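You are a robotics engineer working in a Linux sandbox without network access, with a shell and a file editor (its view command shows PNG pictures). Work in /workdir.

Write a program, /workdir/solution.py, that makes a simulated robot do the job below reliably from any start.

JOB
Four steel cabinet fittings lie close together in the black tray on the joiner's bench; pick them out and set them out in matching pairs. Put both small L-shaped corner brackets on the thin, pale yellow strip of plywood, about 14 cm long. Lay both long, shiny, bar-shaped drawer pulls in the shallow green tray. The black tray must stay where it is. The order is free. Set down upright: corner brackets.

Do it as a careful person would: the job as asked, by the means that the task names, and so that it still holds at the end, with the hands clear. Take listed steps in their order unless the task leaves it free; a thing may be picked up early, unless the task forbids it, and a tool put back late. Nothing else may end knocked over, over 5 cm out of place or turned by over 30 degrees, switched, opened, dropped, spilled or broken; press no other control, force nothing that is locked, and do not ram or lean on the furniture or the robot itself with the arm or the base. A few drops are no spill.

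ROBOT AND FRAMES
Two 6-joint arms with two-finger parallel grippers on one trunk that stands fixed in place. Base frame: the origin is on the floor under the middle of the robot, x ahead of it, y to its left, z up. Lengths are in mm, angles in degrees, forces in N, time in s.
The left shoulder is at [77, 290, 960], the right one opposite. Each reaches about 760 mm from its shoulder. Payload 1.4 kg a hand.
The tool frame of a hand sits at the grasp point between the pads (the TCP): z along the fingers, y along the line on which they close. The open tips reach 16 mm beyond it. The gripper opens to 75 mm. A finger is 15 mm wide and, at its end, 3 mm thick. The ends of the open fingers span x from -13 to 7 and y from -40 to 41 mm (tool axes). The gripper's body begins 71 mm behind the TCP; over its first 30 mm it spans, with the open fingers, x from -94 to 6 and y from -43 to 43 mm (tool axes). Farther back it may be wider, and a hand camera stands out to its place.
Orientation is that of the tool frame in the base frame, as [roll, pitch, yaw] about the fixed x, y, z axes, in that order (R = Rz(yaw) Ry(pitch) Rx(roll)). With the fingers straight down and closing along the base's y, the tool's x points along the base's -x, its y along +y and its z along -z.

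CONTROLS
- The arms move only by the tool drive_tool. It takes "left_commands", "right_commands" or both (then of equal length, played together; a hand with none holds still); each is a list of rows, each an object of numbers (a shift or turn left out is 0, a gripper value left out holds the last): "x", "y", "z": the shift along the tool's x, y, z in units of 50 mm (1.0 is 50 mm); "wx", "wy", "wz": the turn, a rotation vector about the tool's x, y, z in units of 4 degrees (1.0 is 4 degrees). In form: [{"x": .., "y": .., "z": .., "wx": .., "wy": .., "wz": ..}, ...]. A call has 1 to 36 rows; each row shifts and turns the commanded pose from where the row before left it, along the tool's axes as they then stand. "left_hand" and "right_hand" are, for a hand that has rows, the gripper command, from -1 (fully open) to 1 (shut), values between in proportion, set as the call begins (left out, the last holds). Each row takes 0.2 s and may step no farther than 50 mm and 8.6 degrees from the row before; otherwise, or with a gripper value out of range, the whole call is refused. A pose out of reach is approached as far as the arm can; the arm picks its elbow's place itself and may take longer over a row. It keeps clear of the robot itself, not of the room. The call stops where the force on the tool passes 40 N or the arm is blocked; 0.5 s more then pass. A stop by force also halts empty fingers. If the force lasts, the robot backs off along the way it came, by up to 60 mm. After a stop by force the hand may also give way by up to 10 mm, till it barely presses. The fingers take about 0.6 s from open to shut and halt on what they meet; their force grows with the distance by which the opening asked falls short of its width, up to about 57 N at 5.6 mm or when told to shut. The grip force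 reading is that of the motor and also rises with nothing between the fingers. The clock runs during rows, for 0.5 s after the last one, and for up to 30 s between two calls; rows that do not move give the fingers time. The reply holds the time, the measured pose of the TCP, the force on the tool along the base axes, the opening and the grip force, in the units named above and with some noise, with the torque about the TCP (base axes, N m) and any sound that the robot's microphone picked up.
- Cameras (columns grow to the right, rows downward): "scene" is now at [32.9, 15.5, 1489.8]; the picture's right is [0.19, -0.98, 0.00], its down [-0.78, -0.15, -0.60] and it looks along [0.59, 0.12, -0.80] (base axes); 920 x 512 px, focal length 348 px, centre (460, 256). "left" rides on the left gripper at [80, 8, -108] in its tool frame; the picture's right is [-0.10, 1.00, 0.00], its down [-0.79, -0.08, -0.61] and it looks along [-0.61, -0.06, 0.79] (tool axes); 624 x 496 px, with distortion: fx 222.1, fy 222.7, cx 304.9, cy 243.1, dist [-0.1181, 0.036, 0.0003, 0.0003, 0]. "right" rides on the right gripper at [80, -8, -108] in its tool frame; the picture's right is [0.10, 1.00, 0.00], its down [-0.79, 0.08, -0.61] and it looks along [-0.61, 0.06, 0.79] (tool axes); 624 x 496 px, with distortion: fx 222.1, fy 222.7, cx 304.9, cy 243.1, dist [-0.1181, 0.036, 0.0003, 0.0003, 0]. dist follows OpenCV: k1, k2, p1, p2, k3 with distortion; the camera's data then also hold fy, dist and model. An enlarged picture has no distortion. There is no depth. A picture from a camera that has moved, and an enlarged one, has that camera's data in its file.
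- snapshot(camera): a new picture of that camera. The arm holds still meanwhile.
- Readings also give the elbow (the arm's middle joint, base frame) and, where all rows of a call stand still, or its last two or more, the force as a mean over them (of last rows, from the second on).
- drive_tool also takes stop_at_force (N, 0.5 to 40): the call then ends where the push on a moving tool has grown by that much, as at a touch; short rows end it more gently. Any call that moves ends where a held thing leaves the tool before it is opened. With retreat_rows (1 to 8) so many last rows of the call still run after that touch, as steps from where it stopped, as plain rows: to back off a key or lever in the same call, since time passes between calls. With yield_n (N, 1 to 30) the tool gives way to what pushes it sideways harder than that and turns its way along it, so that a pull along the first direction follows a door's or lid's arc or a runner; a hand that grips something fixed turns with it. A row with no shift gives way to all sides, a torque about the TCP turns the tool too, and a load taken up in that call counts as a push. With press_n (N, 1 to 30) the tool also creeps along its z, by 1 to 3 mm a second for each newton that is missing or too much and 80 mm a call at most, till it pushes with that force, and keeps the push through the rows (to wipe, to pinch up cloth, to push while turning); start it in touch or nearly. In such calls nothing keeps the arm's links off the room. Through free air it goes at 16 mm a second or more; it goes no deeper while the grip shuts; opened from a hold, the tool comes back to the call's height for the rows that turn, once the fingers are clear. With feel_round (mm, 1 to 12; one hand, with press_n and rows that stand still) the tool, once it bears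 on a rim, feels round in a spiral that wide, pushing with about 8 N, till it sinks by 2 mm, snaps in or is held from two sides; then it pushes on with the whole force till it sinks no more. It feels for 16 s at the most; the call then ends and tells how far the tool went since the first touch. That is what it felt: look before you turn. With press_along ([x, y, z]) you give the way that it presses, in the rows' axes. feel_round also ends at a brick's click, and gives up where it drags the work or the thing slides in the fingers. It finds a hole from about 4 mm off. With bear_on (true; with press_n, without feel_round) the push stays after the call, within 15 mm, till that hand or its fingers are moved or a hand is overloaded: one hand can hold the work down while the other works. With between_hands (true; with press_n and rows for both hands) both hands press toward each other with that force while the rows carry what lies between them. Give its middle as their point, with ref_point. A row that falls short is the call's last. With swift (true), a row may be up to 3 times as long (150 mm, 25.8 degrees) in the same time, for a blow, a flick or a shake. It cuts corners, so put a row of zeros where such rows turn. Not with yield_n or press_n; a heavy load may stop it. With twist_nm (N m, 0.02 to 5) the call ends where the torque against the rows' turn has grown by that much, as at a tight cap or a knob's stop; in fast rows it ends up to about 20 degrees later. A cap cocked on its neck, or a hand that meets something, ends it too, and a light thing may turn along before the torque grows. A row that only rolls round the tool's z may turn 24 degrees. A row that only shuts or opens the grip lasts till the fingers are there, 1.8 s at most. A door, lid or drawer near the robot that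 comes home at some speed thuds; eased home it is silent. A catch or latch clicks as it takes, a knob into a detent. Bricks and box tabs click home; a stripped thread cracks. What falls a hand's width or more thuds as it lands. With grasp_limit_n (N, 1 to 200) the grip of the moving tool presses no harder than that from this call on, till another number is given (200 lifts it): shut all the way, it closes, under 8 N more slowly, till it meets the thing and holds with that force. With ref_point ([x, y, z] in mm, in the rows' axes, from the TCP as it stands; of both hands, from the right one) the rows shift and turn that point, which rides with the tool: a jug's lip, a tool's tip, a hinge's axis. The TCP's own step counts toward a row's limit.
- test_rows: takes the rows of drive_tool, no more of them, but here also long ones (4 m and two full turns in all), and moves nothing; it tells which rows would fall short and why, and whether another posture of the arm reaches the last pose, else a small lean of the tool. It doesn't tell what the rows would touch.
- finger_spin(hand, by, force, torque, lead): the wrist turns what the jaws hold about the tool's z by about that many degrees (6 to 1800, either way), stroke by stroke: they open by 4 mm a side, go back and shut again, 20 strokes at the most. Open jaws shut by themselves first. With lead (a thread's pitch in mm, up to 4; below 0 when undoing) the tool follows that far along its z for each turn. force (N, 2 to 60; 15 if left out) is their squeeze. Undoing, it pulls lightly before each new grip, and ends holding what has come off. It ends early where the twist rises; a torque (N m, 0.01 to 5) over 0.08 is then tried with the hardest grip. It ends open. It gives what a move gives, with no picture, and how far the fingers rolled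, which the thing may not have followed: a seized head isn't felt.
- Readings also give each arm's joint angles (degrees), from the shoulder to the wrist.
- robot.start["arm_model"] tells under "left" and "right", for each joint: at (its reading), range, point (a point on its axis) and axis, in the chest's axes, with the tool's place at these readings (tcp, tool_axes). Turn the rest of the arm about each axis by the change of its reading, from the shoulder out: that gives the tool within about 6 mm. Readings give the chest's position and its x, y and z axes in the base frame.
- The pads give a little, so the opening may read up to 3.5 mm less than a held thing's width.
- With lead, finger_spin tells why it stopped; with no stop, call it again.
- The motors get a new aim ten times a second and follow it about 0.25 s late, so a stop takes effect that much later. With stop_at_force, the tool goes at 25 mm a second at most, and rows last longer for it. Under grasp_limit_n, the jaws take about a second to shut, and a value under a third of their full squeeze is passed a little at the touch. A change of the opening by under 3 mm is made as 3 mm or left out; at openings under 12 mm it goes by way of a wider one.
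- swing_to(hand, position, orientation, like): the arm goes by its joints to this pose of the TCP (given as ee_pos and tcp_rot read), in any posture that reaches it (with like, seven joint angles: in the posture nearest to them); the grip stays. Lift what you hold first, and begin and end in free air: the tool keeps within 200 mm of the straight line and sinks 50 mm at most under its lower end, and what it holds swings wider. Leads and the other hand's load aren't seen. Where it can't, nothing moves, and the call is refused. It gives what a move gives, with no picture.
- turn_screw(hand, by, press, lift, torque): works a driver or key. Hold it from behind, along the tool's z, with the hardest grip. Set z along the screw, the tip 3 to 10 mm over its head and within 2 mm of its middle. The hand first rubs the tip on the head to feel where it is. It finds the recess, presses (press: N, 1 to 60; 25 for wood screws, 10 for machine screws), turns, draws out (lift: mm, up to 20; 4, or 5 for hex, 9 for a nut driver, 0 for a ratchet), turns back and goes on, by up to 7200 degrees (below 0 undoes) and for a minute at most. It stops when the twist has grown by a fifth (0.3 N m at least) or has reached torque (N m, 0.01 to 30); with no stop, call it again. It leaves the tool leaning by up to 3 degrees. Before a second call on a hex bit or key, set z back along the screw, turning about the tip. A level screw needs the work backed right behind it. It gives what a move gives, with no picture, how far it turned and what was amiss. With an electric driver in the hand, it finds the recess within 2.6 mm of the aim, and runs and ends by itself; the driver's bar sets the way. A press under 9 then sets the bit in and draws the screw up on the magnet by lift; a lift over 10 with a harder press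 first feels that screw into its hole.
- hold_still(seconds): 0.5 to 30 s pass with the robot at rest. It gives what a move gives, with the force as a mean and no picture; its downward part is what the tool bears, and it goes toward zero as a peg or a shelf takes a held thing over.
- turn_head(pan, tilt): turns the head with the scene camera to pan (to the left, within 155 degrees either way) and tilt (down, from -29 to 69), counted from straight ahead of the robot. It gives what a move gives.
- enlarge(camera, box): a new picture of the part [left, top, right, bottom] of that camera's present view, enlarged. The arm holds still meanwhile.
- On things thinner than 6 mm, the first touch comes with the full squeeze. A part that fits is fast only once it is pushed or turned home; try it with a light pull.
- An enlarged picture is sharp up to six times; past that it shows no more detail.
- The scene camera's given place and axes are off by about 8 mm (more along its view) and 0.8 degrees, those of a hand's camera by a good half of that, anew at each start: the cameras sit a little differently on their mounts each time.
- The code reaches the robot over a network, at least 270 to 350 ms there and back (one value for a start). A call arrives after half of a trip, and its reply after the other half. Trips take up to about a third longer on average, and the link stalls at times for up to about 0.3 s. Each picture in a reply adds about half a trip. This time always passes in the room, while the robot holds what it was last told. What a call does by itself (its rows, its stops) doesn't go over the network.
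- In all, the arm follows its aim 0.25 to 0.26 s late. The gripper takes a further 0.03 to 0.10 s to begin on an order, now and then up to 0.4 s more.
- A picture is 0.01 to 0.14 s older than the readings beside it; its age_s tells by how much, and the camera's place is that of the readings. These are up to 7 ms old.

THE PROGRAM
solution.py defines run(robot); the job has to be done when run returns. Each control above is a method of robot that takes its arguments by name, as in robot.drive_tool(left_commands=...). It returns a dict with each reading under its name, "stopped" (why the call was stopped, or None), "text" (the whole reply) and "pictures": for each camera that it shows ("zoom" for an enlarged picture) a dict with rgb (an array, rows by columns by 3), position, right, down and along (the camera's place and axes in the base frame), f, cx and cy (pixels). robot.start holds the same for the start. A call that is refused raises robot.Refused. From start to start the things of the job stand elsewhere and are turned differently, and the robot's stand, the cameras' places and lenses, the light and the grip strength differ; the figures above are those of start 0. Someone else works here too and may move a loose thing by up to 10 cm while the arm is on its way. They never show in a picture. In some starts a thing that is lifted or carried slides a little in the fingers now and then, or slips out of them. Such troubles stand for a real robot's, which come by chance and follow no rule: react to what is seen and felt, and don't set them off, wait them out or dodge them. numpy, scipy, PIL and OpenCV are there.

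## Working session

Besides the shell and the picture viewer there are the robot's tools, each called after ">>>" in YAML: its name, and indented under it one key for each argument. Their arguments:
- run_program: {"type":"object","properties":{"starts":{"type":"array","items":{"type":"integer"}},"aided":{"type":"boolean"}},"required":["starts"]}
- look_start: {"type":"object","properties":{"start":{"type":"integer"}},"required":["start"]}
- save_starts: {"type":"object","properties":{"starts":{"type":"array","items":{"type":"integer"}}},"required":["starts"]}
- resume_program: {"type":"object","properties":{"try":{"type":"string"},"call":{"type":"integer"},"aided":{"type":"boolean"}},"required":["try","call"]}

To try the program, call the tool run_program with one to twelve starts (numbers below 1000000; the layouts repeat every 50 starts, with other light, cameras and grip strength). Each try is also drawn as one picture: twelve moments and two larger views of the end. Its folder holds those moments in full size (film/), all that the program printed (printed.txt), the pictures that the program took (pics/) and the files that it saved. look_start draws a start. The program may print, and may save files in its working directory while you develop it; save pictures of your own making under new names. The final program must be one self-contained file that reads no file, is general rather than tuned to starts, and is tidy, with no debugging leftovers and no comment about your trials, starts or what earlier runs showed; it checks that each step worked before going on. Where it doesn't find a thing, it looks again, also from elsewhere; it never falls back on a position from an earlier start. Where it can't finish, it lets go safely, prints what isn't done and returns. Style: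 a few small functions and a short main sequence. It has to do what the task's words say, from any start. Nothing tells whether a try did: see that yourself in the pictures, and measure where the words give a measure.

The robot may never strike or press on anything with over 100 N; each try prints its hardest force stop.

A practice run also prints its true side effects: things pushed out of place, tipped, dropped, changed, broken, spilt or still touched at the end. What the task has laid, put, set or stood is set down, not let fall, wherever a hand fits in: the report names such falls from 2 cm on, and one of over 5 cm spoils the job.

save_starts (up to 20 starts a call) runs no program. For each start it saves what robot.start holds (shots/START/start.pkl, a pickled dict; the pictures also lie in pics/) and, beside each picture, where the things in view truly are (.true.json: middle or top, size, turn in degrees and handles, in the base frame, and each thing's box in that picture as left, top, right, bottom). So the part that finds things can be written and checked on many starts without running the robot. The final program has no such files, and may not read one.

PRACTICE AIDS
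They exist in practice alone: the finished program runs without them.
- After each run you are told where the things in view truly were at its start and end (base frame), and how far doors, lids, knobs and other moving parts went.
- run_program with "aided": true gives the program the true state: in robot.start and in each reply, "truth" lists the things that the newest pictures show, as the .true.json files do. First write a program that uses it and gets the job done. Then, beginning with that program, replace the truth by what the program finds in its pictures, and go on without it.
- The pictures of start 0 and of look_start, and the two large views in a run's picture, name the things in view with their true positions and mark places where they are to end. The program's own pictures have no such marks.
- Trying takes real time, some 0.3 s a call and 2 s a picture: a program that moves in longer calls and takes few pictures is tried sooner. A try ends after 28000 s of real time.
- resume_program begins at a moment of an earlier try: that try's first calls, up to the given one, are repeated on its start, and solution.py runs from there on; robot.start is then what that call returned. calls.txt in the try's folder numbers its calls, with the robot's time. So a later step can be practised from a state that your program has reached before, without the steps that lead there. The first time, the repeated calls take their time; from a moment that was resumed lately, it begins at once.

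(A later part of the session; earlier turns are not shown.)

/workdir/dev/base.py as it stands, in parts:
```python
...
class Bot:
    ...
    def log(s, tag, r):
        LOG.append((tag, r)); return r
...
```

View /workdir/dev/m.png

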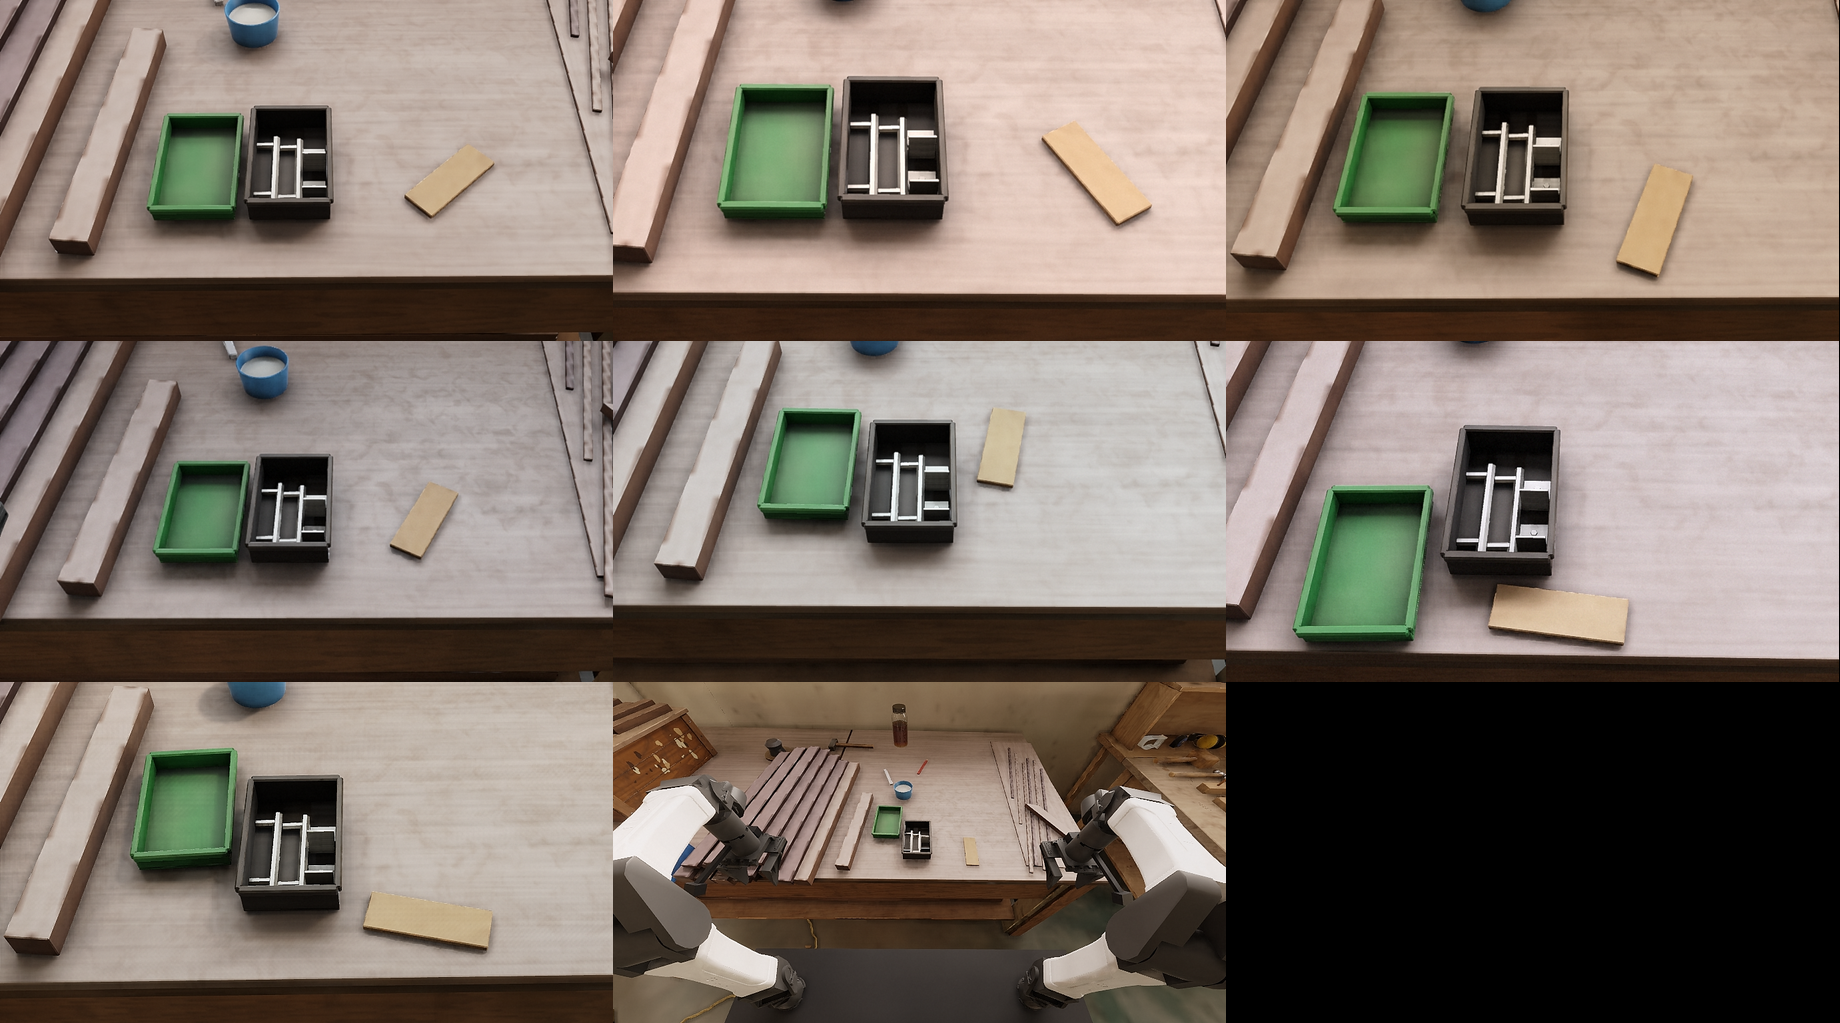

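View /workdir/dev/m2.png

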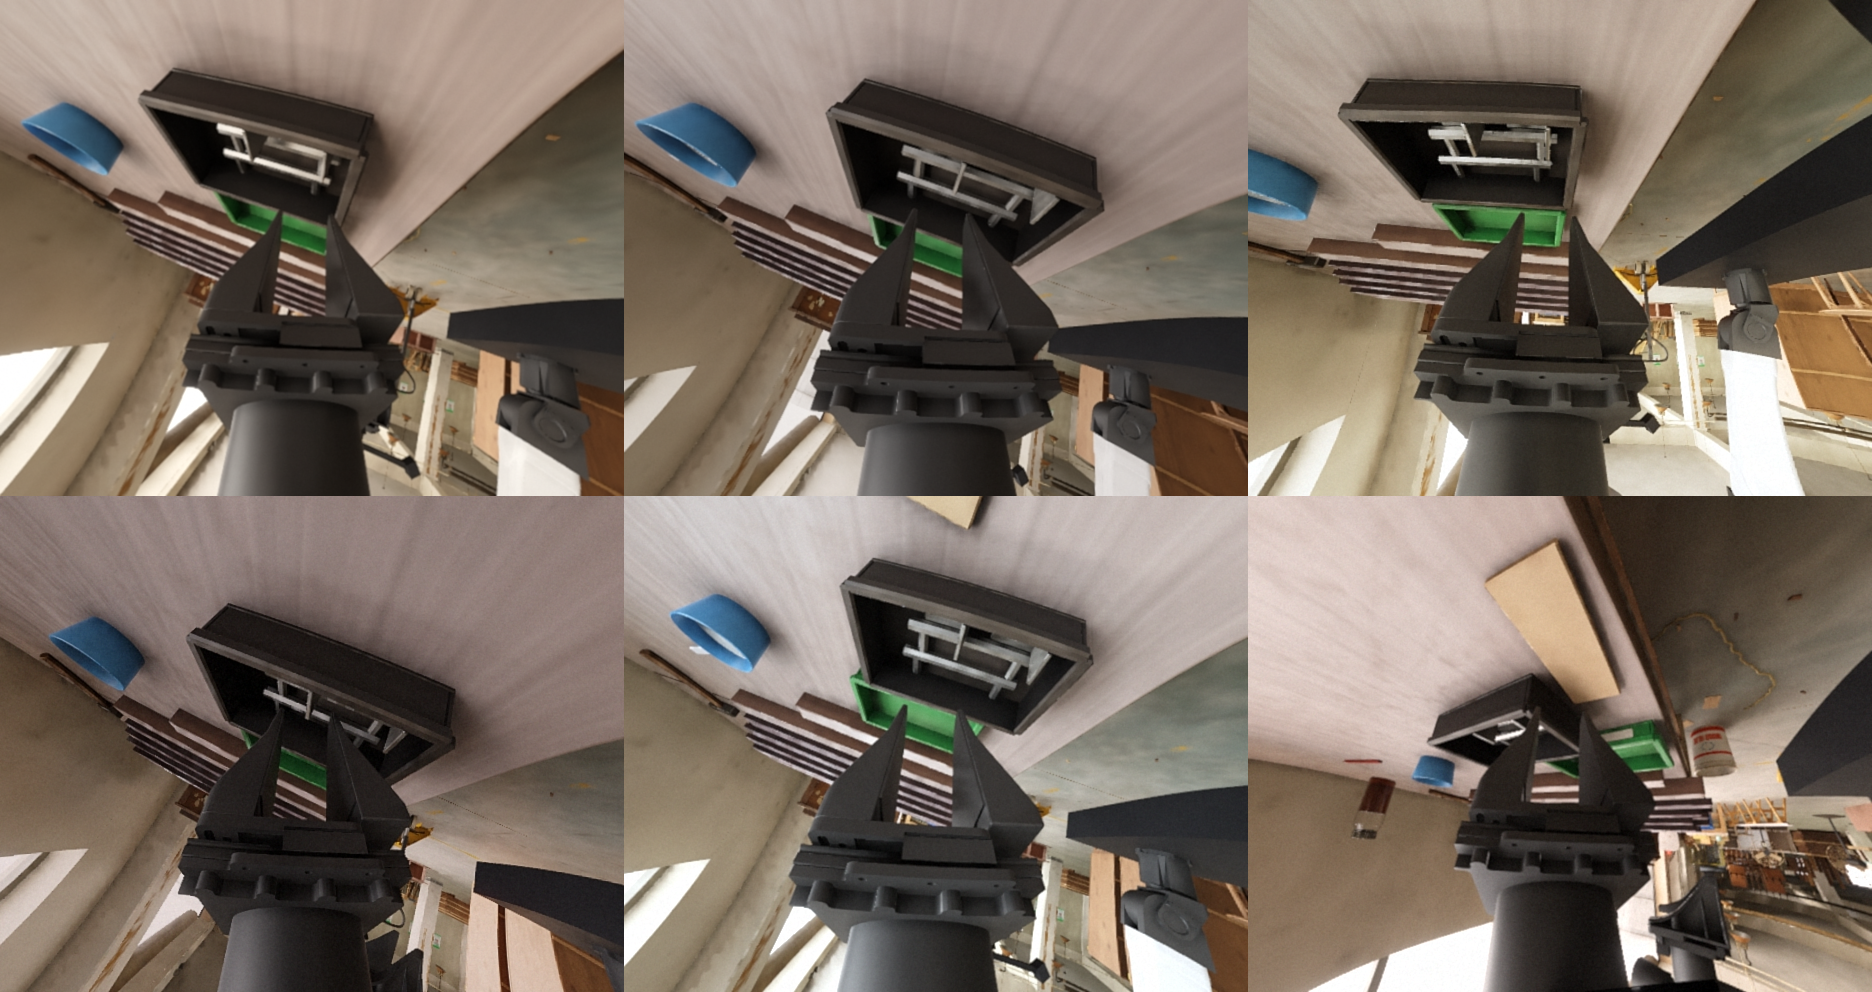

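```bash
cd /workdir; cat > dev/vis.py <<'E'
import numpy as np, cv2
from scipy.spatial.transform import Rotation as Rot
from scipy.optimize import least_squares
from scipy.ndimage import map_coordinates, uniform_filter1d
BENCH=800.
def rim(a0,z0,r,b):
    t=np.radians([-30,0,22.5,45,67.5,90,112.5])
    return np.array([(b,0)]+list(zip(a0+r*np.cos(t),z0+r*np.sin(t))))
SHAPES={'black':((85,55),rim(-2,42,4.5,0)),'green':((85,55),rim(-2,27,4.5,0)),'strip':((70,25),np.array([(0,0),(0,7.5),(-.5,8)]))}
def rz(d):
    c,s=np.cos(np.radians(d)),np.sin(np.radians(d)); return np.array([[c,-s,0],[s,c,0],[0,0,1]])
def place(pose,pts):
    return np.asarray(pts,float)@rz(pose[2]).T+[pose[0],pose[1],BENCH]
class View:
    def __init__(s,pic):
        s.rgb=pic['rgb']; s.p=np.array(pic['position'],float)
        s.R=Rot.from_matrix(np.c_[pic['right'],pic['down'],pic['along']]).as_matrix()
        s.f=np.array([pic['f'],pic.get('fy',pic['f'])]); s.c=np.array([pic['cx'],pic['cy']])
        s.k=pic.get('dist',[0,0,0,0,0])
        r,g,b=np.log(cv2.GaussianBlur(s.rgb.astype(np.float32),(0,0),.7)+12).transpose(2,0,1)
        s.maps={'black':-g,'green':1.5*(g-(r+b)/2),'strip':3*(g-b)}
    def pixels(s,pts,p=None,R=None):
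        d=(np.asarray(pts)-(s.p if p is None else p))@(s.R if R is None else R)
        n=d[...,:2]/np.maximum(d[...,2:],1)
        r2=(n**2).sum(-1,keepdims=True); x,y=n[...,:1],n[...,1:]
        k=s.k
        n=n*(1+k[0]*r2+k[1]*r2**2)+np.concatenate([2*k[2]*x*y+k[3]*(r2+2*x*x),k[2]*(r2+2*y*y)+2*k[3]*x*y],-1)
        return n*s.f+s.c
    def read(s,name,uv):
        return map_coordinates(s.maps[name],[uv[...,1],uv[...,0]],order=1,mode='nearest')
def outline(name,pose,eye,shapes=SHAPES,n=22):
    half,prof=shapes[name]
    e=rz(pose[2]).T@(eye-[pose[0],pose[1],BENCH])
    P=[];T=[];N=[]
    for ax,sg in ((0,1),(0,-1),(1,1),(1,-1)):
        out=np.eye(3)[ax]*sg; al=np.eye(3)[1-ax]
        a,z=prof[np.argmax((half[ax]+prof[:,0]-e@out)/np.maximum(e[2]-prof[:,1],1))]
        t=np.linspace(-1,1,n)[:,None]*(half[1-ax]-6)
        P.append(out*(half[ax]+a)+[0,0,z]+t*al); T.append(np.tile(al,(n,1))); N.append(np.tile(out,(n,1)))
    return np.vstack(P),np.vstack(T),np.vstack(N)
def hidden(pts,eye,pose,half,h):
    R=rz(pose[2]); o=[pose[0],pose[1],BENCH]
    a=(eye-o)@R; d=(pts-o)@R-a
    d=np.where(abs(d)<1e-6,1e-6,d)
    t0=(np.array([-half[0]-4,-half[1]-4,0])-a)/d; t1=(np.array([half[0]+4,half[1]+4,h+3])-a)/d
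    lo=np.minimum(t0,t1).max(1); hi=np.maximum(t0,t1).min(1)
    return (lo<hi)&(lo<1)&(hi>0)
def match(v,name,things,p,R,reach,mask=None,shapes=SHAPES):
    pose=things[name]
    L,T,N=outline(name,pose,p,shapes)
    W=place(pose,L); uv=v.pixels(W,p,R)
    t=v.pixels(place(pose,L+T),p,R)-uv; nr=t[:,::-1]*[1,-1]/np.linalg.norm(t,axis=1,keepdims=True)
    nr*=np.sign(((v.pixels(place(pose,L+N),p,R)-uv)*nr).sum(1))[:,None]
    h,w=v.rgb.shape[:2]
    ok=(uv>4).all(1)&(uv<[w-5,h-5]).all(1)&((W-p)@R[:,2]>20)
    for o in ('black','green'):
        if o!=name and o in things: ok&=~hidden(W,p,things[o],shapes[o][0],shapes[o][1][:,1].max())
    if mask is not None: ok&=~mask(uv)
    L,uv,nr=L[ok],uv[ok],nr[ok]
    k=int(np.clip(reach*.7,3,20))
    s=np.arange(-2*reach-k,2*reach+k+1)/2
    prof=v.read(name,uv[:,None]+s[None,:,None]*nr[:,None])
    cs=np.cumsum(prof,1)
    step=(cs[:,k-1:-k-1]-np.c_[np.zeros(len(cs)),cs[:,:-2*k-1]]-(cs[:,2*k:]-cs[:,k:-k]))/k
    s=s[k:-k]
    i=np.argmax(step*(1-.4*(s/reach)**2),1); j=np.clip(i,1,len(s)-2); r=np.arange(len(i))
    a,b,c=step[r,j-1],step[r,j],step[r,j+1]
    off=s[j]+.5*np.clip(.5*(a-c)/np.minimum(a-2*b+c,-1e-6),-1,1)
    good=(b>.06)&(i==j)
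    return L[good],(uv+off[:,None]*nr)[good],nr[good],np.minimum(b[good]/.25,1),len(L)
def fit(v,things,sd_cam,sd_thing,reaches,mask=None,start=None,shapes=SHAPES,pivot=None):
    names=list(things); p0,R0=start or (v.p,v.R)
    pivot=p0 if pivot is None else pivot
    sd=np.r_[sd_cam,np.tile(sd_thing,len(names))]
    def unpack(x):
        x=x*sd; Q=Rot.from_rotvec(x[3:6],degrees=True).as_matrix()
        return pivot+Q@(p0-pivot)+x[:3],Q@R0,{n:things[n]+x[6+3*i:9+3*i] for i,n in enumerate(names)}
    x=np.zeros(len(sd))
    for reach in reaches:
        p,R,th=unpack(x)
        M={n:match(v,n,th,p,R,reach,mask,shapes) for n in names}
        sc=max(.5,reach/5)
        def miss(x):
            p,R,th=unpack(x)
            return {n:((v.pixels(place(th[n],m[0]),p,R)-m[1])*m[2]).sum(1) for n,m in M.items()}
        def res(x):
            e=np.concatenate([np.sign(d)*np.sqrt(np.log1p((d/sc)**2))*M[n][3] for n,d in miss(x).items()])
            return np.r_[e*.7,x]
        x=least_squares(res,x,method='lm',max_nfev=12*len(x)).x
    e=miss(x)
    return (*unpack(x),{n:(int((abs(e[n])<1.2).sum()),M[n][4]) for n in names},M,e)
def draw(v,things,p,R,M=None,shapes=SHAPES,z=2):
    im=cv2.resize(v.rgb,None,fx=z,fy=z,interpolation=cv2.INTER_CUBIC)
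    for n,pose in things.items():
        for u in v.pixels(place(pose,outline(n,pose,p,shapes)[0]),p,R):
            if abs(u).max()<2000: cv2.circle(im,tuple(np.round((u+.5)*z-.5).astype(int).tolist()),1,(255,0,0),-1)
        if M:
            for u in M[n][1]: cv2.circle(im,tuple(np.round((u+.5)*z-.5).astype(int).tolist()),2,(0,255,255),1)
    return im
E
cat > dev/t1.py <<'E'
import sys,pickle,time; sys.path.insert(0,'dev')
from vis import *
np.set_printoptions(precision=1,suppress=True,linewidth=200)
def load(run):
    LOG=pickle.load(open(f'runs/{run}/log.pkl','rb')); th={}
    for tag,r in LOG:
        for t in r.get('truth',[]):
            n={'screw tray':'black','kit tray':'green','plywood shim':'strip'}.get(t['name'])
            if n: th[n]=np.array([*t.get('centre',t.get('top'))[:2],t['yaw']],float)
    return LOG,th
def fingers(uv): return (uv[:,1]>200)&(abs(uv[:,0]-305)<45+(uv[:,1]-200)*.9)
if __name__=='__main__':
  ims=[];D=[]
  for s in [0,1,4,17,26,39,47]:
    LOG,th=load(f'007_start{s}'); print('start',s)
    for tag,r in LOG:
        if tag=='go': last=r
        if tag in('snap right','snap left'):
            h=tag[5:]; v=View(r['pictures'][h]); t=time.time()
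            tcp=np.array(last[h+'_ee_pos'])
            p,R,t2,q,M,e=fit(v,th,[10,10,10,4,4,4],[.4,.4,.3],[30,20,12,7,4,3,3],fingers,pivot=tcp)
            Q=R@v.R.T; Rt=Rot.from_euler('xyz',last[h+'_tcp_rot'],degrees=True).as_matrix()
            rv=Rot.from_matrix(Q).as_rotvec(degrees=True); dp=p+Q@(tcp-v.p)-tcp
            print(h[0],tcp,'dtcp',dp,'tool',dp@Rt,'rot',rv,'tool',rv@Rt,list(q.values()),'%.2f'%np.median(abs(np.concatenate(list(e.values())))))
            ims.append(draw(v,t2,p,R,M)); D.append((s,h,v,th,p,R,tcp))
  pickle.dump(D,open('dev/fits.pkl','wb'))
  cv2.imwrite('dev/m.png',np.vstack([np.hstack([ims[i][:560,200:1100] for i in rr]) for rr in ((1,3),(7,8))])[...,::-1])
E
python3 dev/t1.py
```

```text
start 0
r [526.6   4.2 919.8] dtcp [-22.4  -6.9  23.2] tool [ -7.1  14.8 -28.6] rot [ 3.1 -2.3 -4.4] tool [ 4.4 -1.8  3.4] [(0, 0), (20, 23), (68, 87)] 0.34
r [528.1   5.5 888.2] dtcp [-20.4  -6.6  16.5] tool [ -4.2  14.8 -22.2] rot [ 4.2 -2.8 -3.8] tool [ 4.7 -3.   3. ] [(0, 0), (16, 19), (61, 77)] 0.24
r [584.4   9.1 918.6] dtcp [-18.4  -5.5  24.7] tool [ -9.6   5.7 -29.2] rot [ 2.9 -2.1 -2.4] tool [ 3.5 -1.6  2. ] [(0, 0), (14, 20), (78, 85)] 0.32
r [586.2  10.1 891.1] dtcp [-11.3  -8.8  25.1] tool [ -5.5  -1.1 -28.4] rot [ 3.5  0.4 -0.8] tool [ 0.8 -2.8  2.2] [(0, 0), (0, 5), (68, 73)] 0.18
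r [ 576.2 -179.7  908. ] dtcp [-6.3 14.   6. ] tool [-0.8 15.  -6.9] rot [-1.5 -3.5  0.8] tool [ 1.5 -3.1 -1.8] [(46, 88), (0, 31), (28, 85)] 0.67
r [ 585.5 -177.5  874.9] dtcp [-7.6 -2.5 14.9] tool [ -1.7  -0.9 -16.8] rot [ 5.3 -3.5 -1.9] tool [-2.5 -4.6  4.1] [(86, 88), (20, 23), (46, 68)] 0.41
l [585.5  64.6 905.9] dtcp [-11.7  -5.3  -4.9] tool [12.2 -5.4 -3.2] rot [-0.8 -0.7  5.8] tool [-2.8 -0.7 -5.1] [(23, 23), (27, 44), (31, 42)] 0.34
l [585.   64.  875.3] dtcp [-6.2 -5.3 -6.1] tool [ 8.6 -5.4  1.1] rot [-1.3  1.   5.3] tool [-2.2  1.  -5. ] [(14, 14), (36, 49), (36, 52)] 0.39
l [590.2 171.1 878.5] dtcp [-8.9 -6.1 -2.3] tool [ 8.5 -6.  -3.6] rot [-1.9  1.5  4.7] tool [-1.3  1.6 -4.9] [(0, 0), (59, 60), (36, 36)] 0.22
start 1
r [475.5 -45.5 916.9] dtcp [-2.2  4.2  7.8] tool [-7.4  1.3 -5.2] rot [-2.  -2.9 -0.4] tool [ 2.7  2.  -1.2] [(0, 0), (20, 22), (66, 72)] 0.18
r [478.8 -43.3 886.5] dtcp [-0.3  3.6  4.9] tool [-5.5 -0.3 -2.7] rot [-1.8 -3.  -0.8] tool [ 2.9  1.8 -0.9] [(0, 0), (16, 18), (59, 61)] 0.12
r [531.8 -38.7 917.5] dtcp [ 3.5  2.  10.3] tool [-6.1 -6.2 -6.9] rot [ 0.1 -0.4  1. ] tool [-0.1 -0.3 -1. ] [(0, 0), (7, 8), (67, 78)] 0.12
r [535.9 -42.3 886.5] dtcp [ 7.   0.8 10.6] tool [-4.6 -9.7 -6.8] rot [-0.4  0.3  1.6] tool [-1.1 -0.  -1.3] [(0, 0), (0, 0), (59, 64)] 0.09
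r [ 519.1 -241.9  915.8] dtcp [ 5.4 -6.2 -2.2] tool [-3.  -6.9  4.1] rot [-0.1 -1.1  1. ] tool [-0.3 -1.1 -1. ] [(80, 80), (25, 27), (52, 70)] 0.25
r [ 520.2 -241.7  874.7] dtcp [ 6.5 -6.  -0.8] tool [-4.5 -6.8  3.4] rot [-0.3 -1.1  0.9] tool [-0.1 -1.  -1. ] [(66, 66), (18, 19), (43, 59)] 0.39
l [538.7  10.4 921.1] dtcp [-20.6  -6.6  -9.8] tool [22.8 -6.4 -2.2] rot [ 0.9 -2.3  5.9] tool [-3.9 -2.4 -4.5] [(32, 41), (47, 66), (46, 60)] 0.41
l [535.2  11.9 886.6] dtcp [-12.4  -8.6   3.7] tool [ 8.8 -8.6 -9.4] rot [-1.4 -3.6  5.4] tool [-1.5 -3.6 -5.4] [(29, 39), (41, 56), (44, 56)] 0.31
l [544.2 122.4 880.3] dtcp [-15.1  -6.7  16.2] tool [  5.1  -6.6 -21.6] rot [ 1.1 -2.7  4.7] tool [-3.3 -2.7 -3.5] [(0, 0), (41, 42), (28, 60)] 0.17
start 4
r [427.9  54.2 917.5] dtcp [-15.8  -1.2  17.7] tool [ -7.2  15.6 -16.4] rot [-1.   0.3 -2.3] tool [0.8 1.  2.1] [(0, 0), (25, 25), (70, 80)] 0.24
r [429.6  55.7 887.1] dtcp [-15.4  -4.   15.3] tool [ -3.7  15.1 -15.7] rot [-0.4  0.4 -2. ] tool [0.5 0.5 1.9] [(0, 3), (22, 22), (59, 67)] 0.14
r [487.3  60.6 924.8] dtcp [-10.3   1.8  16.8] tool [-10.4   7.6 -15.1] rot [-0.9  1.4 -0.9] tool [-0.9  1.   1.3] [(0, 0), (15, 16), (76, 87)] 0.35
r [485.8  59.1 888.5] dtcp [-6.8 -0.5  6.7] tool [-3.1  5.7 -6.9] rot [ 2.1  0.2 -1.8] tool [ 0.8 -1.8  1.9] [(0, 0), (3, 4), (63, 68)] 0.08
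r [412.2 -70.9 916.2] dtcp [-6.   5.   6.3] tool [-0.9  7.5 -6.6] rot [ 3.7 -0.  -1.1] tool [-2.3 -2.1  2.4] [(88, 88), (37, 38), (39, 44)] 0.19
r [413.2 -70.2 875. ] dtcp [-6.4  4.7  7. ] tool [-0.9  7.5 -7.5] rot [ 3.6  0.2 -0.9] tool [-2.3 -1.9  2.3] [(88, 88), (33, 35), (29, 33)] 0.19
l [485.7 112.2 917.2] dtcp [3.4 7.1 0.2] tool [-3.2  7.1  1.1] rot [2.6 2.7 1.3] tool [-2.9  2.7 -0.2] [(37, 40), (53, 67), (27, 62)] 0.27
l [485.7 113.  885.3] dtcp [ 2.4  5.9 -2.3] tool [-1.4  5.9  3. ] rot [1.2 2.6 0.5] tool [-1.3  2.6  0. ] [(21, 36), (57, 69), (39, 52)] 0.23
l [493.8 238.  879.9] dtcp [ 3.4 11.6 -8.7] tool [-0.1 11.5  9.5] rot [-3.1  2.9  0.8] tool [ 2.6  2.9 -1.8] [(0, 0), (48, 55), (49, 63)] 0.27
start 17
r [530.2  56.2 920. ] dtcp [ -7.7 -10.4  11.9] tool [  2.8   3.9 -16.9] rot [-3.5  2.5 -1.8] tool [-1.9  3.9  1.8] [(0, 0), (20, 20), (59, 67)] 0.18
r [527.3  55.3 873.4] dtcp [ -9.5 -15.    7.1] tool [  9.1   7.3 -15.2] rot [-2.   2.7 -1.5] tool [-2.   2.4  2.1] [(0, 0), (14, 14), (45, 53)] 0.16
r [585.   59.8 920. ] dtcp [ -6.9 -10.2   4.5] tool [  5.5   4.2 -11.1] rot [-0.2  2.8 -1.4] tool [-1.8  0.8  2.4] [(0, 0), (0, 2), (66, 71)] 0.13
r [583.5  59.  872.1] dtcp [-1.2 -5.9 -4.8] tool [6.9 3.1 0.7] rot [ 0.4  2.  -1.9] tool [-0.9  0.4  2.6] [(0, 0), (0, 0), (44, 51)] 0.07
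r [620.6 -86.5 898. ] dtcp [-5.  -2.8 -1.5] tool [ 5.1 -0.7 -2.9] rot [ 1.1  1.8 -1.6] tool [-0.2  1.5  2.2] [(55, 57), (23, 23), (32, 59)] 0.21
r [635.5 -86.5 864. ] dtcp [-1.9 -3.5 -2.2] tool [ 3.9 -2.4 -0.4] rot [ 1.5  1.9 -1.8] tool [-0.2  1.5  2.6] [(59, 60), (0, 0), (34, 53)] 0.40
l [584.2 113.2 915.7] dtcp [-11.5   3.    2.8] tool [ 7.3  2.9 -9.3] rot [ 3.8  1.6 -0.3] tool [-2.8  1.6  2.6] [(33, 59), (51, 61), (35, 51)] 0.34
l [585.6 113.8 887.1] dtcp [-11.   -1.   -1.9] tool [ 9.8 -1.  -5.3] rot [ 3.8 -0.2  0.8] tool [-3.4 -0.2  1.7] [(41, 52), (22, 43), (38, 56)] 0.50
l [590.4 220.  880.4] dtcp [-13.7  -0.1   2.4] tool [  9.5  -0.  -10.2] rot [ 3.   0.5 -0.8] tool [-1.9  0.5  2.4] [(9, 14), (41, 56), (34, 44)] 0.40
start 26
r [478.8   5.  918.1] dtcp [-8.6  3.2  6.1] tool [-6.1  7.9 -4.7] rot [-2.3 -2.6 -1.9] tool [3.1 2.5 0.2] [(5, 12), (25, 28), (67, 72)] 0.28
r [480.    6.1 886.3] dtcp [-6.6  2.7  2.5] tool [-3.9  6.3 -1.6] rot [-2.1 -2.6 -1.8] tool [3.1 2.3 0.1] [(17, 18), (20, 26), (59, 61)] 0.22
r [536.    7.3 919.4] dtcp [-0.5  1.5 10.2] tool [-6.1 -2.4 -8. ] rot [-1.1  0.4 -0.5] tool [-0.3  1.2  0.4] [(7, 15), (19, 21), (63, 75)] 0.23
r [539.4   8.1 887.1] dtcp [-2.2  1.8  4.9] tool [-4.2  0.7 -3.8] rot [ 0.2 -0.3 -0. ] tool [ 0.3 -0.1 -0.1] [(20, 20), (15, 18), (63, 64)] 0.15
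r [582.8 -68.4 925.5] dtcp [6.2 1.3 2.3] tool [-6.1 -2.7  0.7] rot [-0.3  1.2  0.9] tool [-0.8  1.1 -0.6] [(82, 88), (40, 41), (53, 68)] 0.31
r [582.5 -68.5 858.2] dtcp [ 3.6  1.1 -0.7] tool [-2.9 -1.3  2.2] rot [-0.4  0.5  0.7] tool [-0.3  0.7 -0.6] [(79, 79), (27, 27), (44, 53)] 0.35
l [535.9  64.4 918.2] dtcp [-6.5 -6.   8.7] tool [  1.2  -6.1 -10.8] rot [ 3.  -2.4  1.2] tool [-3.2 -2.4  0.5] [(44, 87), (76, 88), (31, 47)] 0.51
l [535.9  64.  884. ] dtcp [ -3.3 -11.7   0.8] tool [  2.4 -11.7  -2.3] rot [ 2.8 -4.2  1.9] tool [-3.4 -4.2 -0.2] [(56, 68), (47, 63), (34, 44)] 0.43
l [571.  177.8 875.6] dtcp [-4.3 -4.3  8.7] tool [-0.3 -4.2 -9.8] rot [ 2.  -1.6  1.7] tool [-2.6 -1.6 -0.6] [(13, 16), (56, 59), (47, 51)] 0.26
start 39
r [428.3  54.7 918.3] dtcp [  4.2 -12.8  12.2] tool [  5.5  -4.5 -16.7] rot [-0.7 -4.1  2.1] tool [ 2.6  0.7 -3.8] [(58, 61), (6, 6), (53, 71)] 0.32
r [428.5  55.9 886. ] dtcp [  6.4 -11.7  10.3] tool [  5.4  -6.6 -14.5] rot [-1.1 -3.8  1.5] tool [ 2.6  1.1 -3.2] [(61, 68), (0, 1), (48, 58)] 0.35
r [487.   61.5 920.6] dtcp [ 7.4 -8.8 11.7] tool [  2.7  -9.  -13.4] rot [-1.3 -2.   2.9] tool [ 0.3  0.8 -3.6] [(44, 44), (16, 19), (57, 74)] 0.20
r [486.2  59.5 878.1] dtcp [ 7.2 -9.7 10.2] tool [  4.2  -8.4 -12.6] rot [-1.  -1.8  2.9] tool [ 0.2  0.6 -3.5] [(36, 36), (4, 7), (58, 61)] 0.18
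r [358.5  24.5 915.6] dtcp [ -1.5 -11.3   7.2] tool [  5.   -6.4 -10.8] rot [-2.  -1.5  2.9] tool [ 0.9  0.5 -3.7] [(80, 88), (31, 33), (35, 53)] 0.27
r [360.2  27.9 874.7] dtcp [ -2.3 -12.7   8.8] tool [  5.4  -6.8 -13.1] rot [-2.2 -1.8  2.8] tool [ 1.1  0.5 -3.9] [(65, 72), (21, 27), (33, 39)] 0.28
l [484.5 112.9 916.7] dtcp [ 1.1  9.5 13.2] tool [ -6.1   9.3 -11.9] rot [-1.   4.9 -5.7] tool [3.1 5.  4.8] [(3, 23), (22, 43), (30, 59)] 0.54
l [484.3 112.9 881. ] dtcp [ 2.4  7.6 10.1] tool [-6.1  7.4 -8.5] rot [-0.4 -1.  -1.2] tool [ 0.8 -0.9  1. ] [(0, 0), (16, 41), (45, 55)] 0.47
l [413.  227.5 882. ] dtcp [-2.1 -8.5 11.3] tool [ -2.2  -8.4 -11.3] rot [ 6.6 -4.7 -0.9] tool [-5.8 -4.7  3.2] [(26, 38), (28, 46), (22, 58)] 0.51
start 47
r [528.6  56.  920. ] dtcp [4.9 3.8 9.6] tool [-7.  -7.4 -5. ] rot [-0.7 -1.2  1.3] tool [ 0.3  0.3 -1.9] [(28, 30), (31, 33), (72, 77)] 0.18
r [527.   56.1 879.7] dtcp [2.7 3.5 8.5] tool [-6.6 -4.9 -4.9] rot [-0.8 -1.3  1.5] tool [ 0.3  0.3 -2.1] [(29, 33), (24, 31), (59, 60)] 0.20
r [587.1  59.8 923.4] dtcp [ 3.6  7.8 17.2] tool [-13.6 -11.   -8.2] rot [-1.6  0.9  0.7] tool [-1.4  1.1 -0.7] [(16, 26), (24, 26), (56, 80)] 0.37
r [584.6  58.4 875.7] dtcp [-2.4  9.9  4.6] tool [-11.1   0.1   0. ] rot [-2.8 -3.6  0.4] tool [ 2.4  2.4 -3.1] [(26, 27), (20, 23), (51, 58)] 0.20
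r [530.4 -43.4 869.5] dtcp [-0.2  3.2  7.2] tool [-6.2  1.8 -4.5] rot [-1.2 -1.2  1.8] tool [-0.1 -0.8 -2.4] [(52, 55), (10, 11), (51, 51)] 0.22
r [545.2 -45.9 831.8] dtcp [-0.3  2.8  6.9] tool [-5.7  1.5 -4.5] rot [-1.2 -1.1  1.9] tool [-0.2 -0.7 -2.3] [(59, 59), (0, 0), (33, 36)] 0.17
l [583.4 114.1 916.7] dtcp [-7.8 12.4  0.7] tool [ 5.7 12.4 -5.4] rot [ 0.3  2.  -1.5] tool [0.7 2.  1.4] [(6, 12), (53, 85), (37, 48)] 0.45
l [585.8 113.  886.9] dtcp [-4.2 10.9 -3.7] tool [ 5.6 10.9  0.2] rot [-0.7  0.9 -2.2] tool [1.9 0.9 1.3] [(0, 7), (59, 81), (29, 49)] 0.55
l [654.9 226.8 889.3] dtcp [-10.2  -2.1  -2.4] tool [ 9.5 -2.  -4.5] rot [ 2.6 -0.8  1.9] tool [-3.2 -0.8  0.1] [(0, 0), (27, 46), (25, 30)] 0.19
```

View /workdir/dev/m.png

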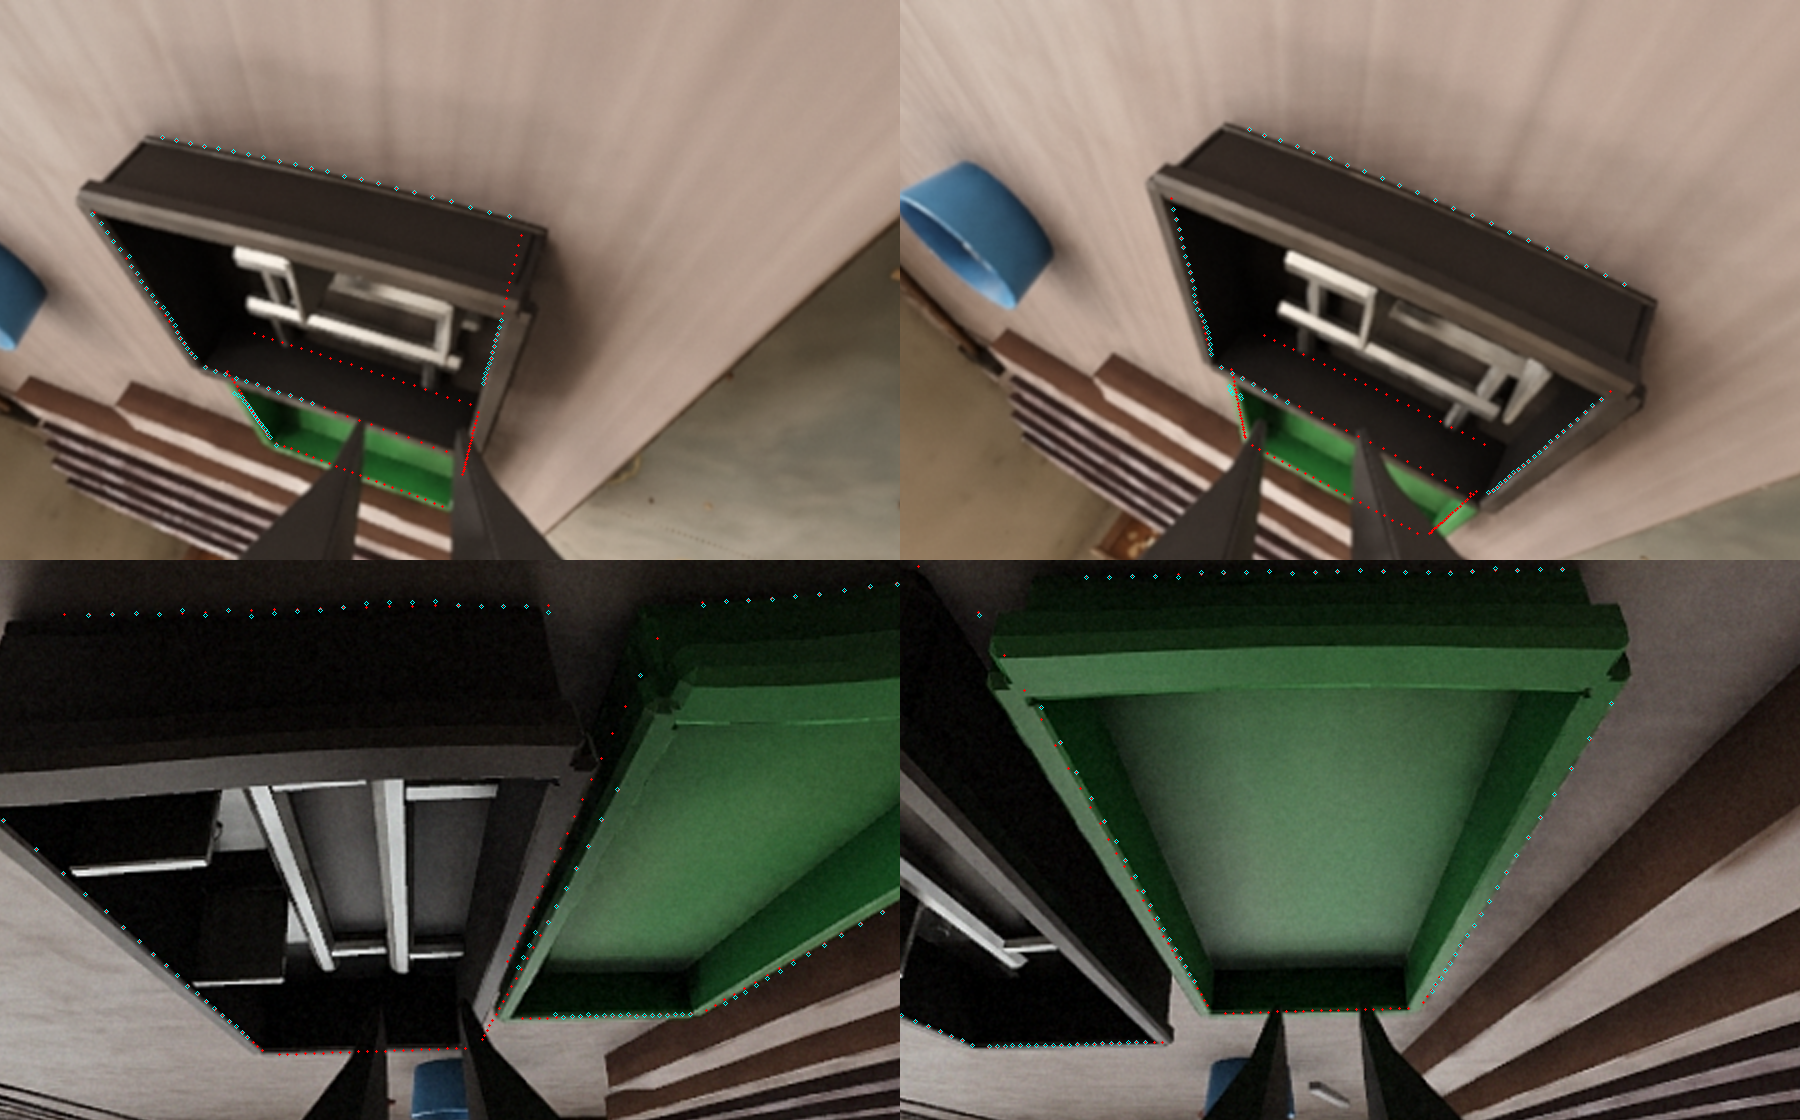

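```bash
cd /workdir; python3 - <<'E'
s=open('dev/vis.py').read()
a=s.index('def rim('); b=s.index('def rz(')
s=s[:a]+'''def shapes_of(ai=-5.5,zi=-1.2,ao=3,zo=-1.5,c=1.5,b=0,hs=0):
    tray=lambda h:((85,55),np.array([(b,0),(ao,h-8),(ao,h+zo),(ao-c,h)]),(ai,h+zi))
    return {'black':tray(45),'green':tray(30),'strip':((70+hs,25+hs),np.array([(0,0),(0,7.3),(-.7,8)]),None)}
SHAPES=shapes_of()
'''+s[b:]
a=s.index('def outline('); b=s.index('def hidden(')
s=s[:a]+'''def outline(name,pose,eye,shapes=SHAPES,fine=True,n=20):
    half,prof,inner=shapes[name]
    e=rz(pose[2]).T@(eye-[pose[0],pose[1],BENCH])
    P=[];T=[];N=[];K=[]
    for ax,sg in ((0,1),(0,-1),(1,1),(1,-1)):
        out=np.eye(3)[ax]*sg; al=np.eye(3)[1-ax]
        lines=[]
        if inner and e@out<half[ax]-15: lines.append((*inner,'black'))
        if fine or not lines: lines.append((*prof[np.argmax((half[ax]+prof[:,0]-e@out)/np.maximum(e[2]-prof[:,1],1))],name))
        for a,z,k in lines:
            t=np.linspace(-1,1,n)[:,None]*(half[1-ax]-8)
            P.append(out*(half[ax]+a)+[0,0,z]+t*al); T.append(np.tile(al,(n,1))); N.append(np.tile(out,(n,1))); K+=[k]*n
    return np.vstack(P),np.vstack(T),np.vstack(N),np.array(K)
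'''+s[b:]
s=s.replace("L,T,N=outline(name,pose,p,shapes)","L,T,N,K=outline(name,pose,p,shapes,reach<5)")
s=s.replace("L,uv,nr=L[ok],uv[ok],nr[ok]","L,uv,nr,K=L[ok],uv[ok],nr[ok],K[ok]; idx=np.nonzero(ok)[0]")
s=s.replace("prof=v.read(name,uv[:,None]+s[None,:,None]*nr[:,None])","at=uv[:,None]+s[None,:,None]*nr[:,None]; prof=np.where(K[:,None]=='black',v.read('black',at),v.read(name,at))")
s=s.replace("np.minimum(b[good]/.25,1),len(L)","np.minimum(b[good]/.25,1),len(L),idx[good]")
s=s.replace("'green':1.5*(g-(r+b)/2)","'green':2*np.minimum(g-(r+b)/2,.45)")
s=s.replace("[30,20,12,7,4,3,3]","[30,20,12,7,4,3,2]")
open('dev/vis.py','w').write(s)
E
sed -i 's/\[30,20,12,7,4,3,3\]/[30,20,12,7,4,3,2]/' dev/t1.py
python3 dev/t1.py > dev/t1.txt; cat > dev/t2.py <<'E'
import sys,pickle; sys.path.insert(0,'dev')
from vis import *
from t1 import fingers
from scipy.sparse import lil_matrix
np.set_printoptions(precision=2,suppress=True,linewidth=200)
D=[list(d) for d in pickle.load(open('dev/fits.pkl','rb'))]
g=np.array([-5.5,-1.2,3,-1.5,1.5,0,0]); gs=np.array([2,1,2,1,1,1,1.]); g0=g.copy()
for it in range(4):
    sh=shapes_of(*g); Ms=[]
    for d in D:
        s,h,v,th,p,R,tcp=d
        p,R,t2,q,M,e=fit(v,th,[10,10,10,4,4,4],[.4,.4,.3],[4,3,2],fingers,start=(p,R),pivot=tcp,shapes=sh); d[4:6]=p,R
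        Ms.append((M,t2))
    # Schur: eliminate per-view unknowns
    H=np.diag(1/gs**2); b=-(g-g0)/gs**2; allr=[]
    for d,(M,t2) in zip(D,Ms):
        s,h,v,th,p,R,tcp=d
        def res(x):
            sh=shapes_of(*(g+x[:7])); Q=Rot.from_rotvec(x[10:13],degrees=True).as_matrix(); out=[]
            for i,(n,m) in enumerate(M.items()):
                L=outline(n,t2[n],p,sh)[0][m[5]]
                out.append(((v.pixels(place(t2[n]+x[13+3*i:16+3*i],L),p+x[7:10],Q@R)-m[1])*m[2]).sum(1)*m[3])
            return np.concatenate(out)
        x=np.zeros(22); r=res(x); J=np.array([(res(x+1e-3*np.eye(22)[i])-r)/1e-3 for i in range(22)]).T
        w=1/(1+(r/.5)**2); A=J.T@(J*w[:,None]); c=-J.T@(r*w); allr.append(r)
        A[7:,7:]+=np.diag(np.r_[[.001]*6,[3,3,6]*3])
        K=A[:7,7:]@np.linalg.inv(A[7:,7:]); H+=A[:7,:7]-K@A[7:,:7]; b+=c[:7]-K@c[7:]
    g=g+np.linalg.solve(H,b); print(g,np.median(abs(np.concatenate(allr))))
E
python3 dev/t2.py; head -30 dev/t1.txt
```

```text
start 0
r [526.6   4.2 919.8] dtcp [-23.5  -0.   14.9] tool [ -9.7  18.3 -18.7] rot [ 2.2 -3.2 -5.1] tool [ 5.4 -0.7  3.4] [(0, 0), (33, 40), (72, 118)] 0.57
r [528.1   5.5 888.2] dtcp [-20.9  -2.7  15.2] tool [ -7.2  15.6 -19.5] rot [ 2.4 -2.6 -5.2] tool [ 4.9 -0.8  3.8] [(0, 0), (28, 34), (53, 99)] 0.74
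r [584.4   9.1 918.6] dtcp [-11.4  -2.3  12.1] tool [ -5.5   4.9 -15. ] rot [ 4.7 -0.6 -1.3] tool [ 2.1 -3.6  2.5] [(0, 0), (28, 32), (105, 132)] 0.21
r [586.2  10.1 891.1] dtcp [-13.3  -0.7  10.9] tool [ -6.9   7.  -14.2] rot [ 4.4 -2.  -1.9] tool [ 3.5 -3.1  2.3] [(0, 0), (5, 5), (83, 107)] 0.28
r [ 576.2 -179.7  908. ] dtcp [12.5  0.8 17.1] tool [-19.5  -2.3  -8. ] rot [3.9 6.9 4.4] tool [-6.9  5.8 -1. ] [(43, 80), (15, 82), (19, 120)] 1.00
r [ 585.5 -177.5  874.9] dtcp [-7.2 -1.5 14.4] tool [ -1.9  -0.1 -16.1] rot [ 4.9 -3.2 -1.7] tool [-2.4 -4.2  3.7] [(73, 80), (35, 42), (67, 99)] 0.34
l [585.5  64.6 905.9] dtcp [-6.9  0.  -9. ] tool [10.9 -0.   3. ] rot [-1.2  1.4  4.3] tool [-1.6  1.5 -4.1] [(17, 22), (73, 76), (48, 72)] 0.36
l [585.   64.  875.3] dtcp [-5.5  0.4 -8.2] tool [9.4 0.4 3.1] rot [-1.6  1.2  4.4] tool [-1.4  1.2 -4.5] [(11, 12), (64, 76), (48, 72)] 0.56
l [590.2 171.1 878.5] dtcp [-6.3 -0.8 -7.9] tool [ 9.8 -0.9  2.4] rot [-2.8  2.   4.2] tool [-0.3  2.1 -5.1] [(0, 0), (74, 86), (33, 64)] 0.40
start 1
r [475.5 -45.5 916.9] dtcp [8.6 6.  0.4] tool [-5.2 -8.5  3.4] rot [-0.8 -0.1  1. ] tool [-0.4  0.7 -1. ] [(0, 0), (35, 40), (79, 108)] 0.30
r [478.8 -43.3 886.5] dtcp [8.5 5.3 0.2] tool [-4.4 -8.4  3.2] rot [-0.7 -0.2  1. ] tool [-0.3  0.6 -1.1] [(0, 0), (28, 33), (68, 90)] 0.26
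r [531.8 -38.7 917.5] dtcp [ 4.8  8.7 -0.9] tool [-6.6 -4.3  6.1] rot [-0.5 -0.4  1.3] tool [-0.3  0.1 -1.5] [(0, 0), (12, 12), (88, 117)] 0.23
r [535.9 -42.3 886.5] dtcp [ 4.   8.5 -0.7] tool [-6.6 -3.6  5.7] rot [-0.9 -1.   0.8] tool [ 0.4  0.6 -1.4] [(0, 0), (0, 0), (73, 94)] 0.21
r [ 519.1 -241.9  915.8] dtcp [ 5.7 -4.5 -1.5] tool [-3.7 -5.3  3.7] rot [-0.7 -0.6  1.2] tool [ 0.2 -0.5 -1.5] [(73, 73), (32, 49), (67, 102)] 0.29
r [ 520.2 -241.7  874.7] dtcp [ 7.1 -5.2 -0.9] tool [-5.1 -6.1  3.8] rot [-0.6 -0.3  1. ] tool [ 0.1 -0.2 -1.2] [(59, 59), (27, 35), (65, 89)] 0.21
l [538.7  10.4 921.1] dtcp [-18.3   1.7 -11.4] tool [21.5  2.   0.2] rot [-0.5 -0.8  5. ] tool [-2.2 -0.9 -4.5] [(30, 38), (99, 107), (73, 88)] 0.25
l [535.2  11.9 886.6] dtcp [-10.6  -2.6   0.9] tool [ 8.7 -2.6 -6.1] rot [-2.  -2.6  4.9] tool [-0.8 -2.7 -5.2] [(28, 35), (78, 87), (62, 82)] 0.30
l [544.2 122.4 880.3] dtcp [-10.6  -0.4   0.7] tool [ 8.9 -0.3 -5.9] rot [-2.7 -2.7  4.7] tool [ 0.1 -2.7 -5.4] [(0, 0), (56, 68), (36, 67)] 0.50
start 4
r [427.9  54.2 917.5] dtcp [-6.   0.5  2.1] tool [-1.4  6.  -1.7] rot [ 2.5  0.9 -1.9] tool [ 0.1 -2.5  2.1] [(0, 0), (37, 44), (76, 102)] 0.24
r [429.6  55.7 887.1] dtcp [-9.1  0.8  3.8] tool [-2.5  9.  -3.1] rot [ 1.6  0.3 -2.2] tool [ 0.8 -1.6  2.1] [(0, 0), (33, 39), (71, 97)] 0.19
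r [487.3  60.6 924.8] dtcp [-11.7   4.1   2.6] tool [-5.7 11.2 -1.9] rot [ 1.4  0.1 -2. ] tool [ 1.  -1.1  2. ] [(0, 0), (22, 22), (104, 134)] 0.38
r [485.8  59.1 888.5] dtcp [-12.3   3.    2.5] tool [-4.6 11.8 -2.3] rot [ 1.5 -0.3 -2. ] tool [ 1.3 -1.2  1.7] [(0, 0), (10, 10), (87, 101)] 0.43
r [412.2 -70.9 916.2] dtcp [-5.7 13.3  3.9] tool [-4.1 14.3 -2.2] rot [ 0.5 -0.5 -3. ] tool [ 1.2 -0.7  2.7] [(66, 80), (25, 48), (23, 47)] 0.34
r [413.2 -70.2 875. ] dtcp [-7.3  9.7  3.2] tool [-0.8 12.1 -3.1] rot [ 1.1 -1.7 -3.1] tool [ 1.4 -2.   2.7] [(60, 80), (27, 44), (23, 37)] 0.19
l [485.7 112.2 917.2] dtcp [ 5.4 10.5 -5.7] tool [-2.8 10.5  7.2] rot [1.1 3.2 0.9] tool [-1.4  3.2 -0.4] [(34, 37), (83, 99), (63, 89)] 0.34
l [485.7 113.  885.3] dtcp [ 3.3 11.6 -4.7] tool [-1.3 11.7  5.5] rot [0.8 2.6 0.8] tool [-1.1  2.5 -0.5] [(31, 31), (91, 98), (53, 77)] 0.33
l [493.8 238.  879.9] dtcp [ 3.5  8.6 -6.5] tool [-1.   8.6  7.4] rot [-0.9  3.1  0.9] tool [ 0.5  3.1 -1.1] [(0, 0), (73, 79), (60, 88)] 0.36Traceback (most recent call last):
  File "/workdir/dev/t2.py", line 24, in <module>
    x=np.zeros(22); r=res(x); J=np.array([(res(x+1e-3*np.eye(22)[i])-r)/1e-3 for i in range(22)]).T
                      ~~~^^^
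  File "/workdir/dev/t2.py", line 21, in res
    L=outline(n,t2[n],p,sh)[0][m[5]]
      ~~~~~~~~~~~~~~~~~~~~~~~~^^^^^^
IndexError: index 120 is out of bounds for axis 0 with size 120
```

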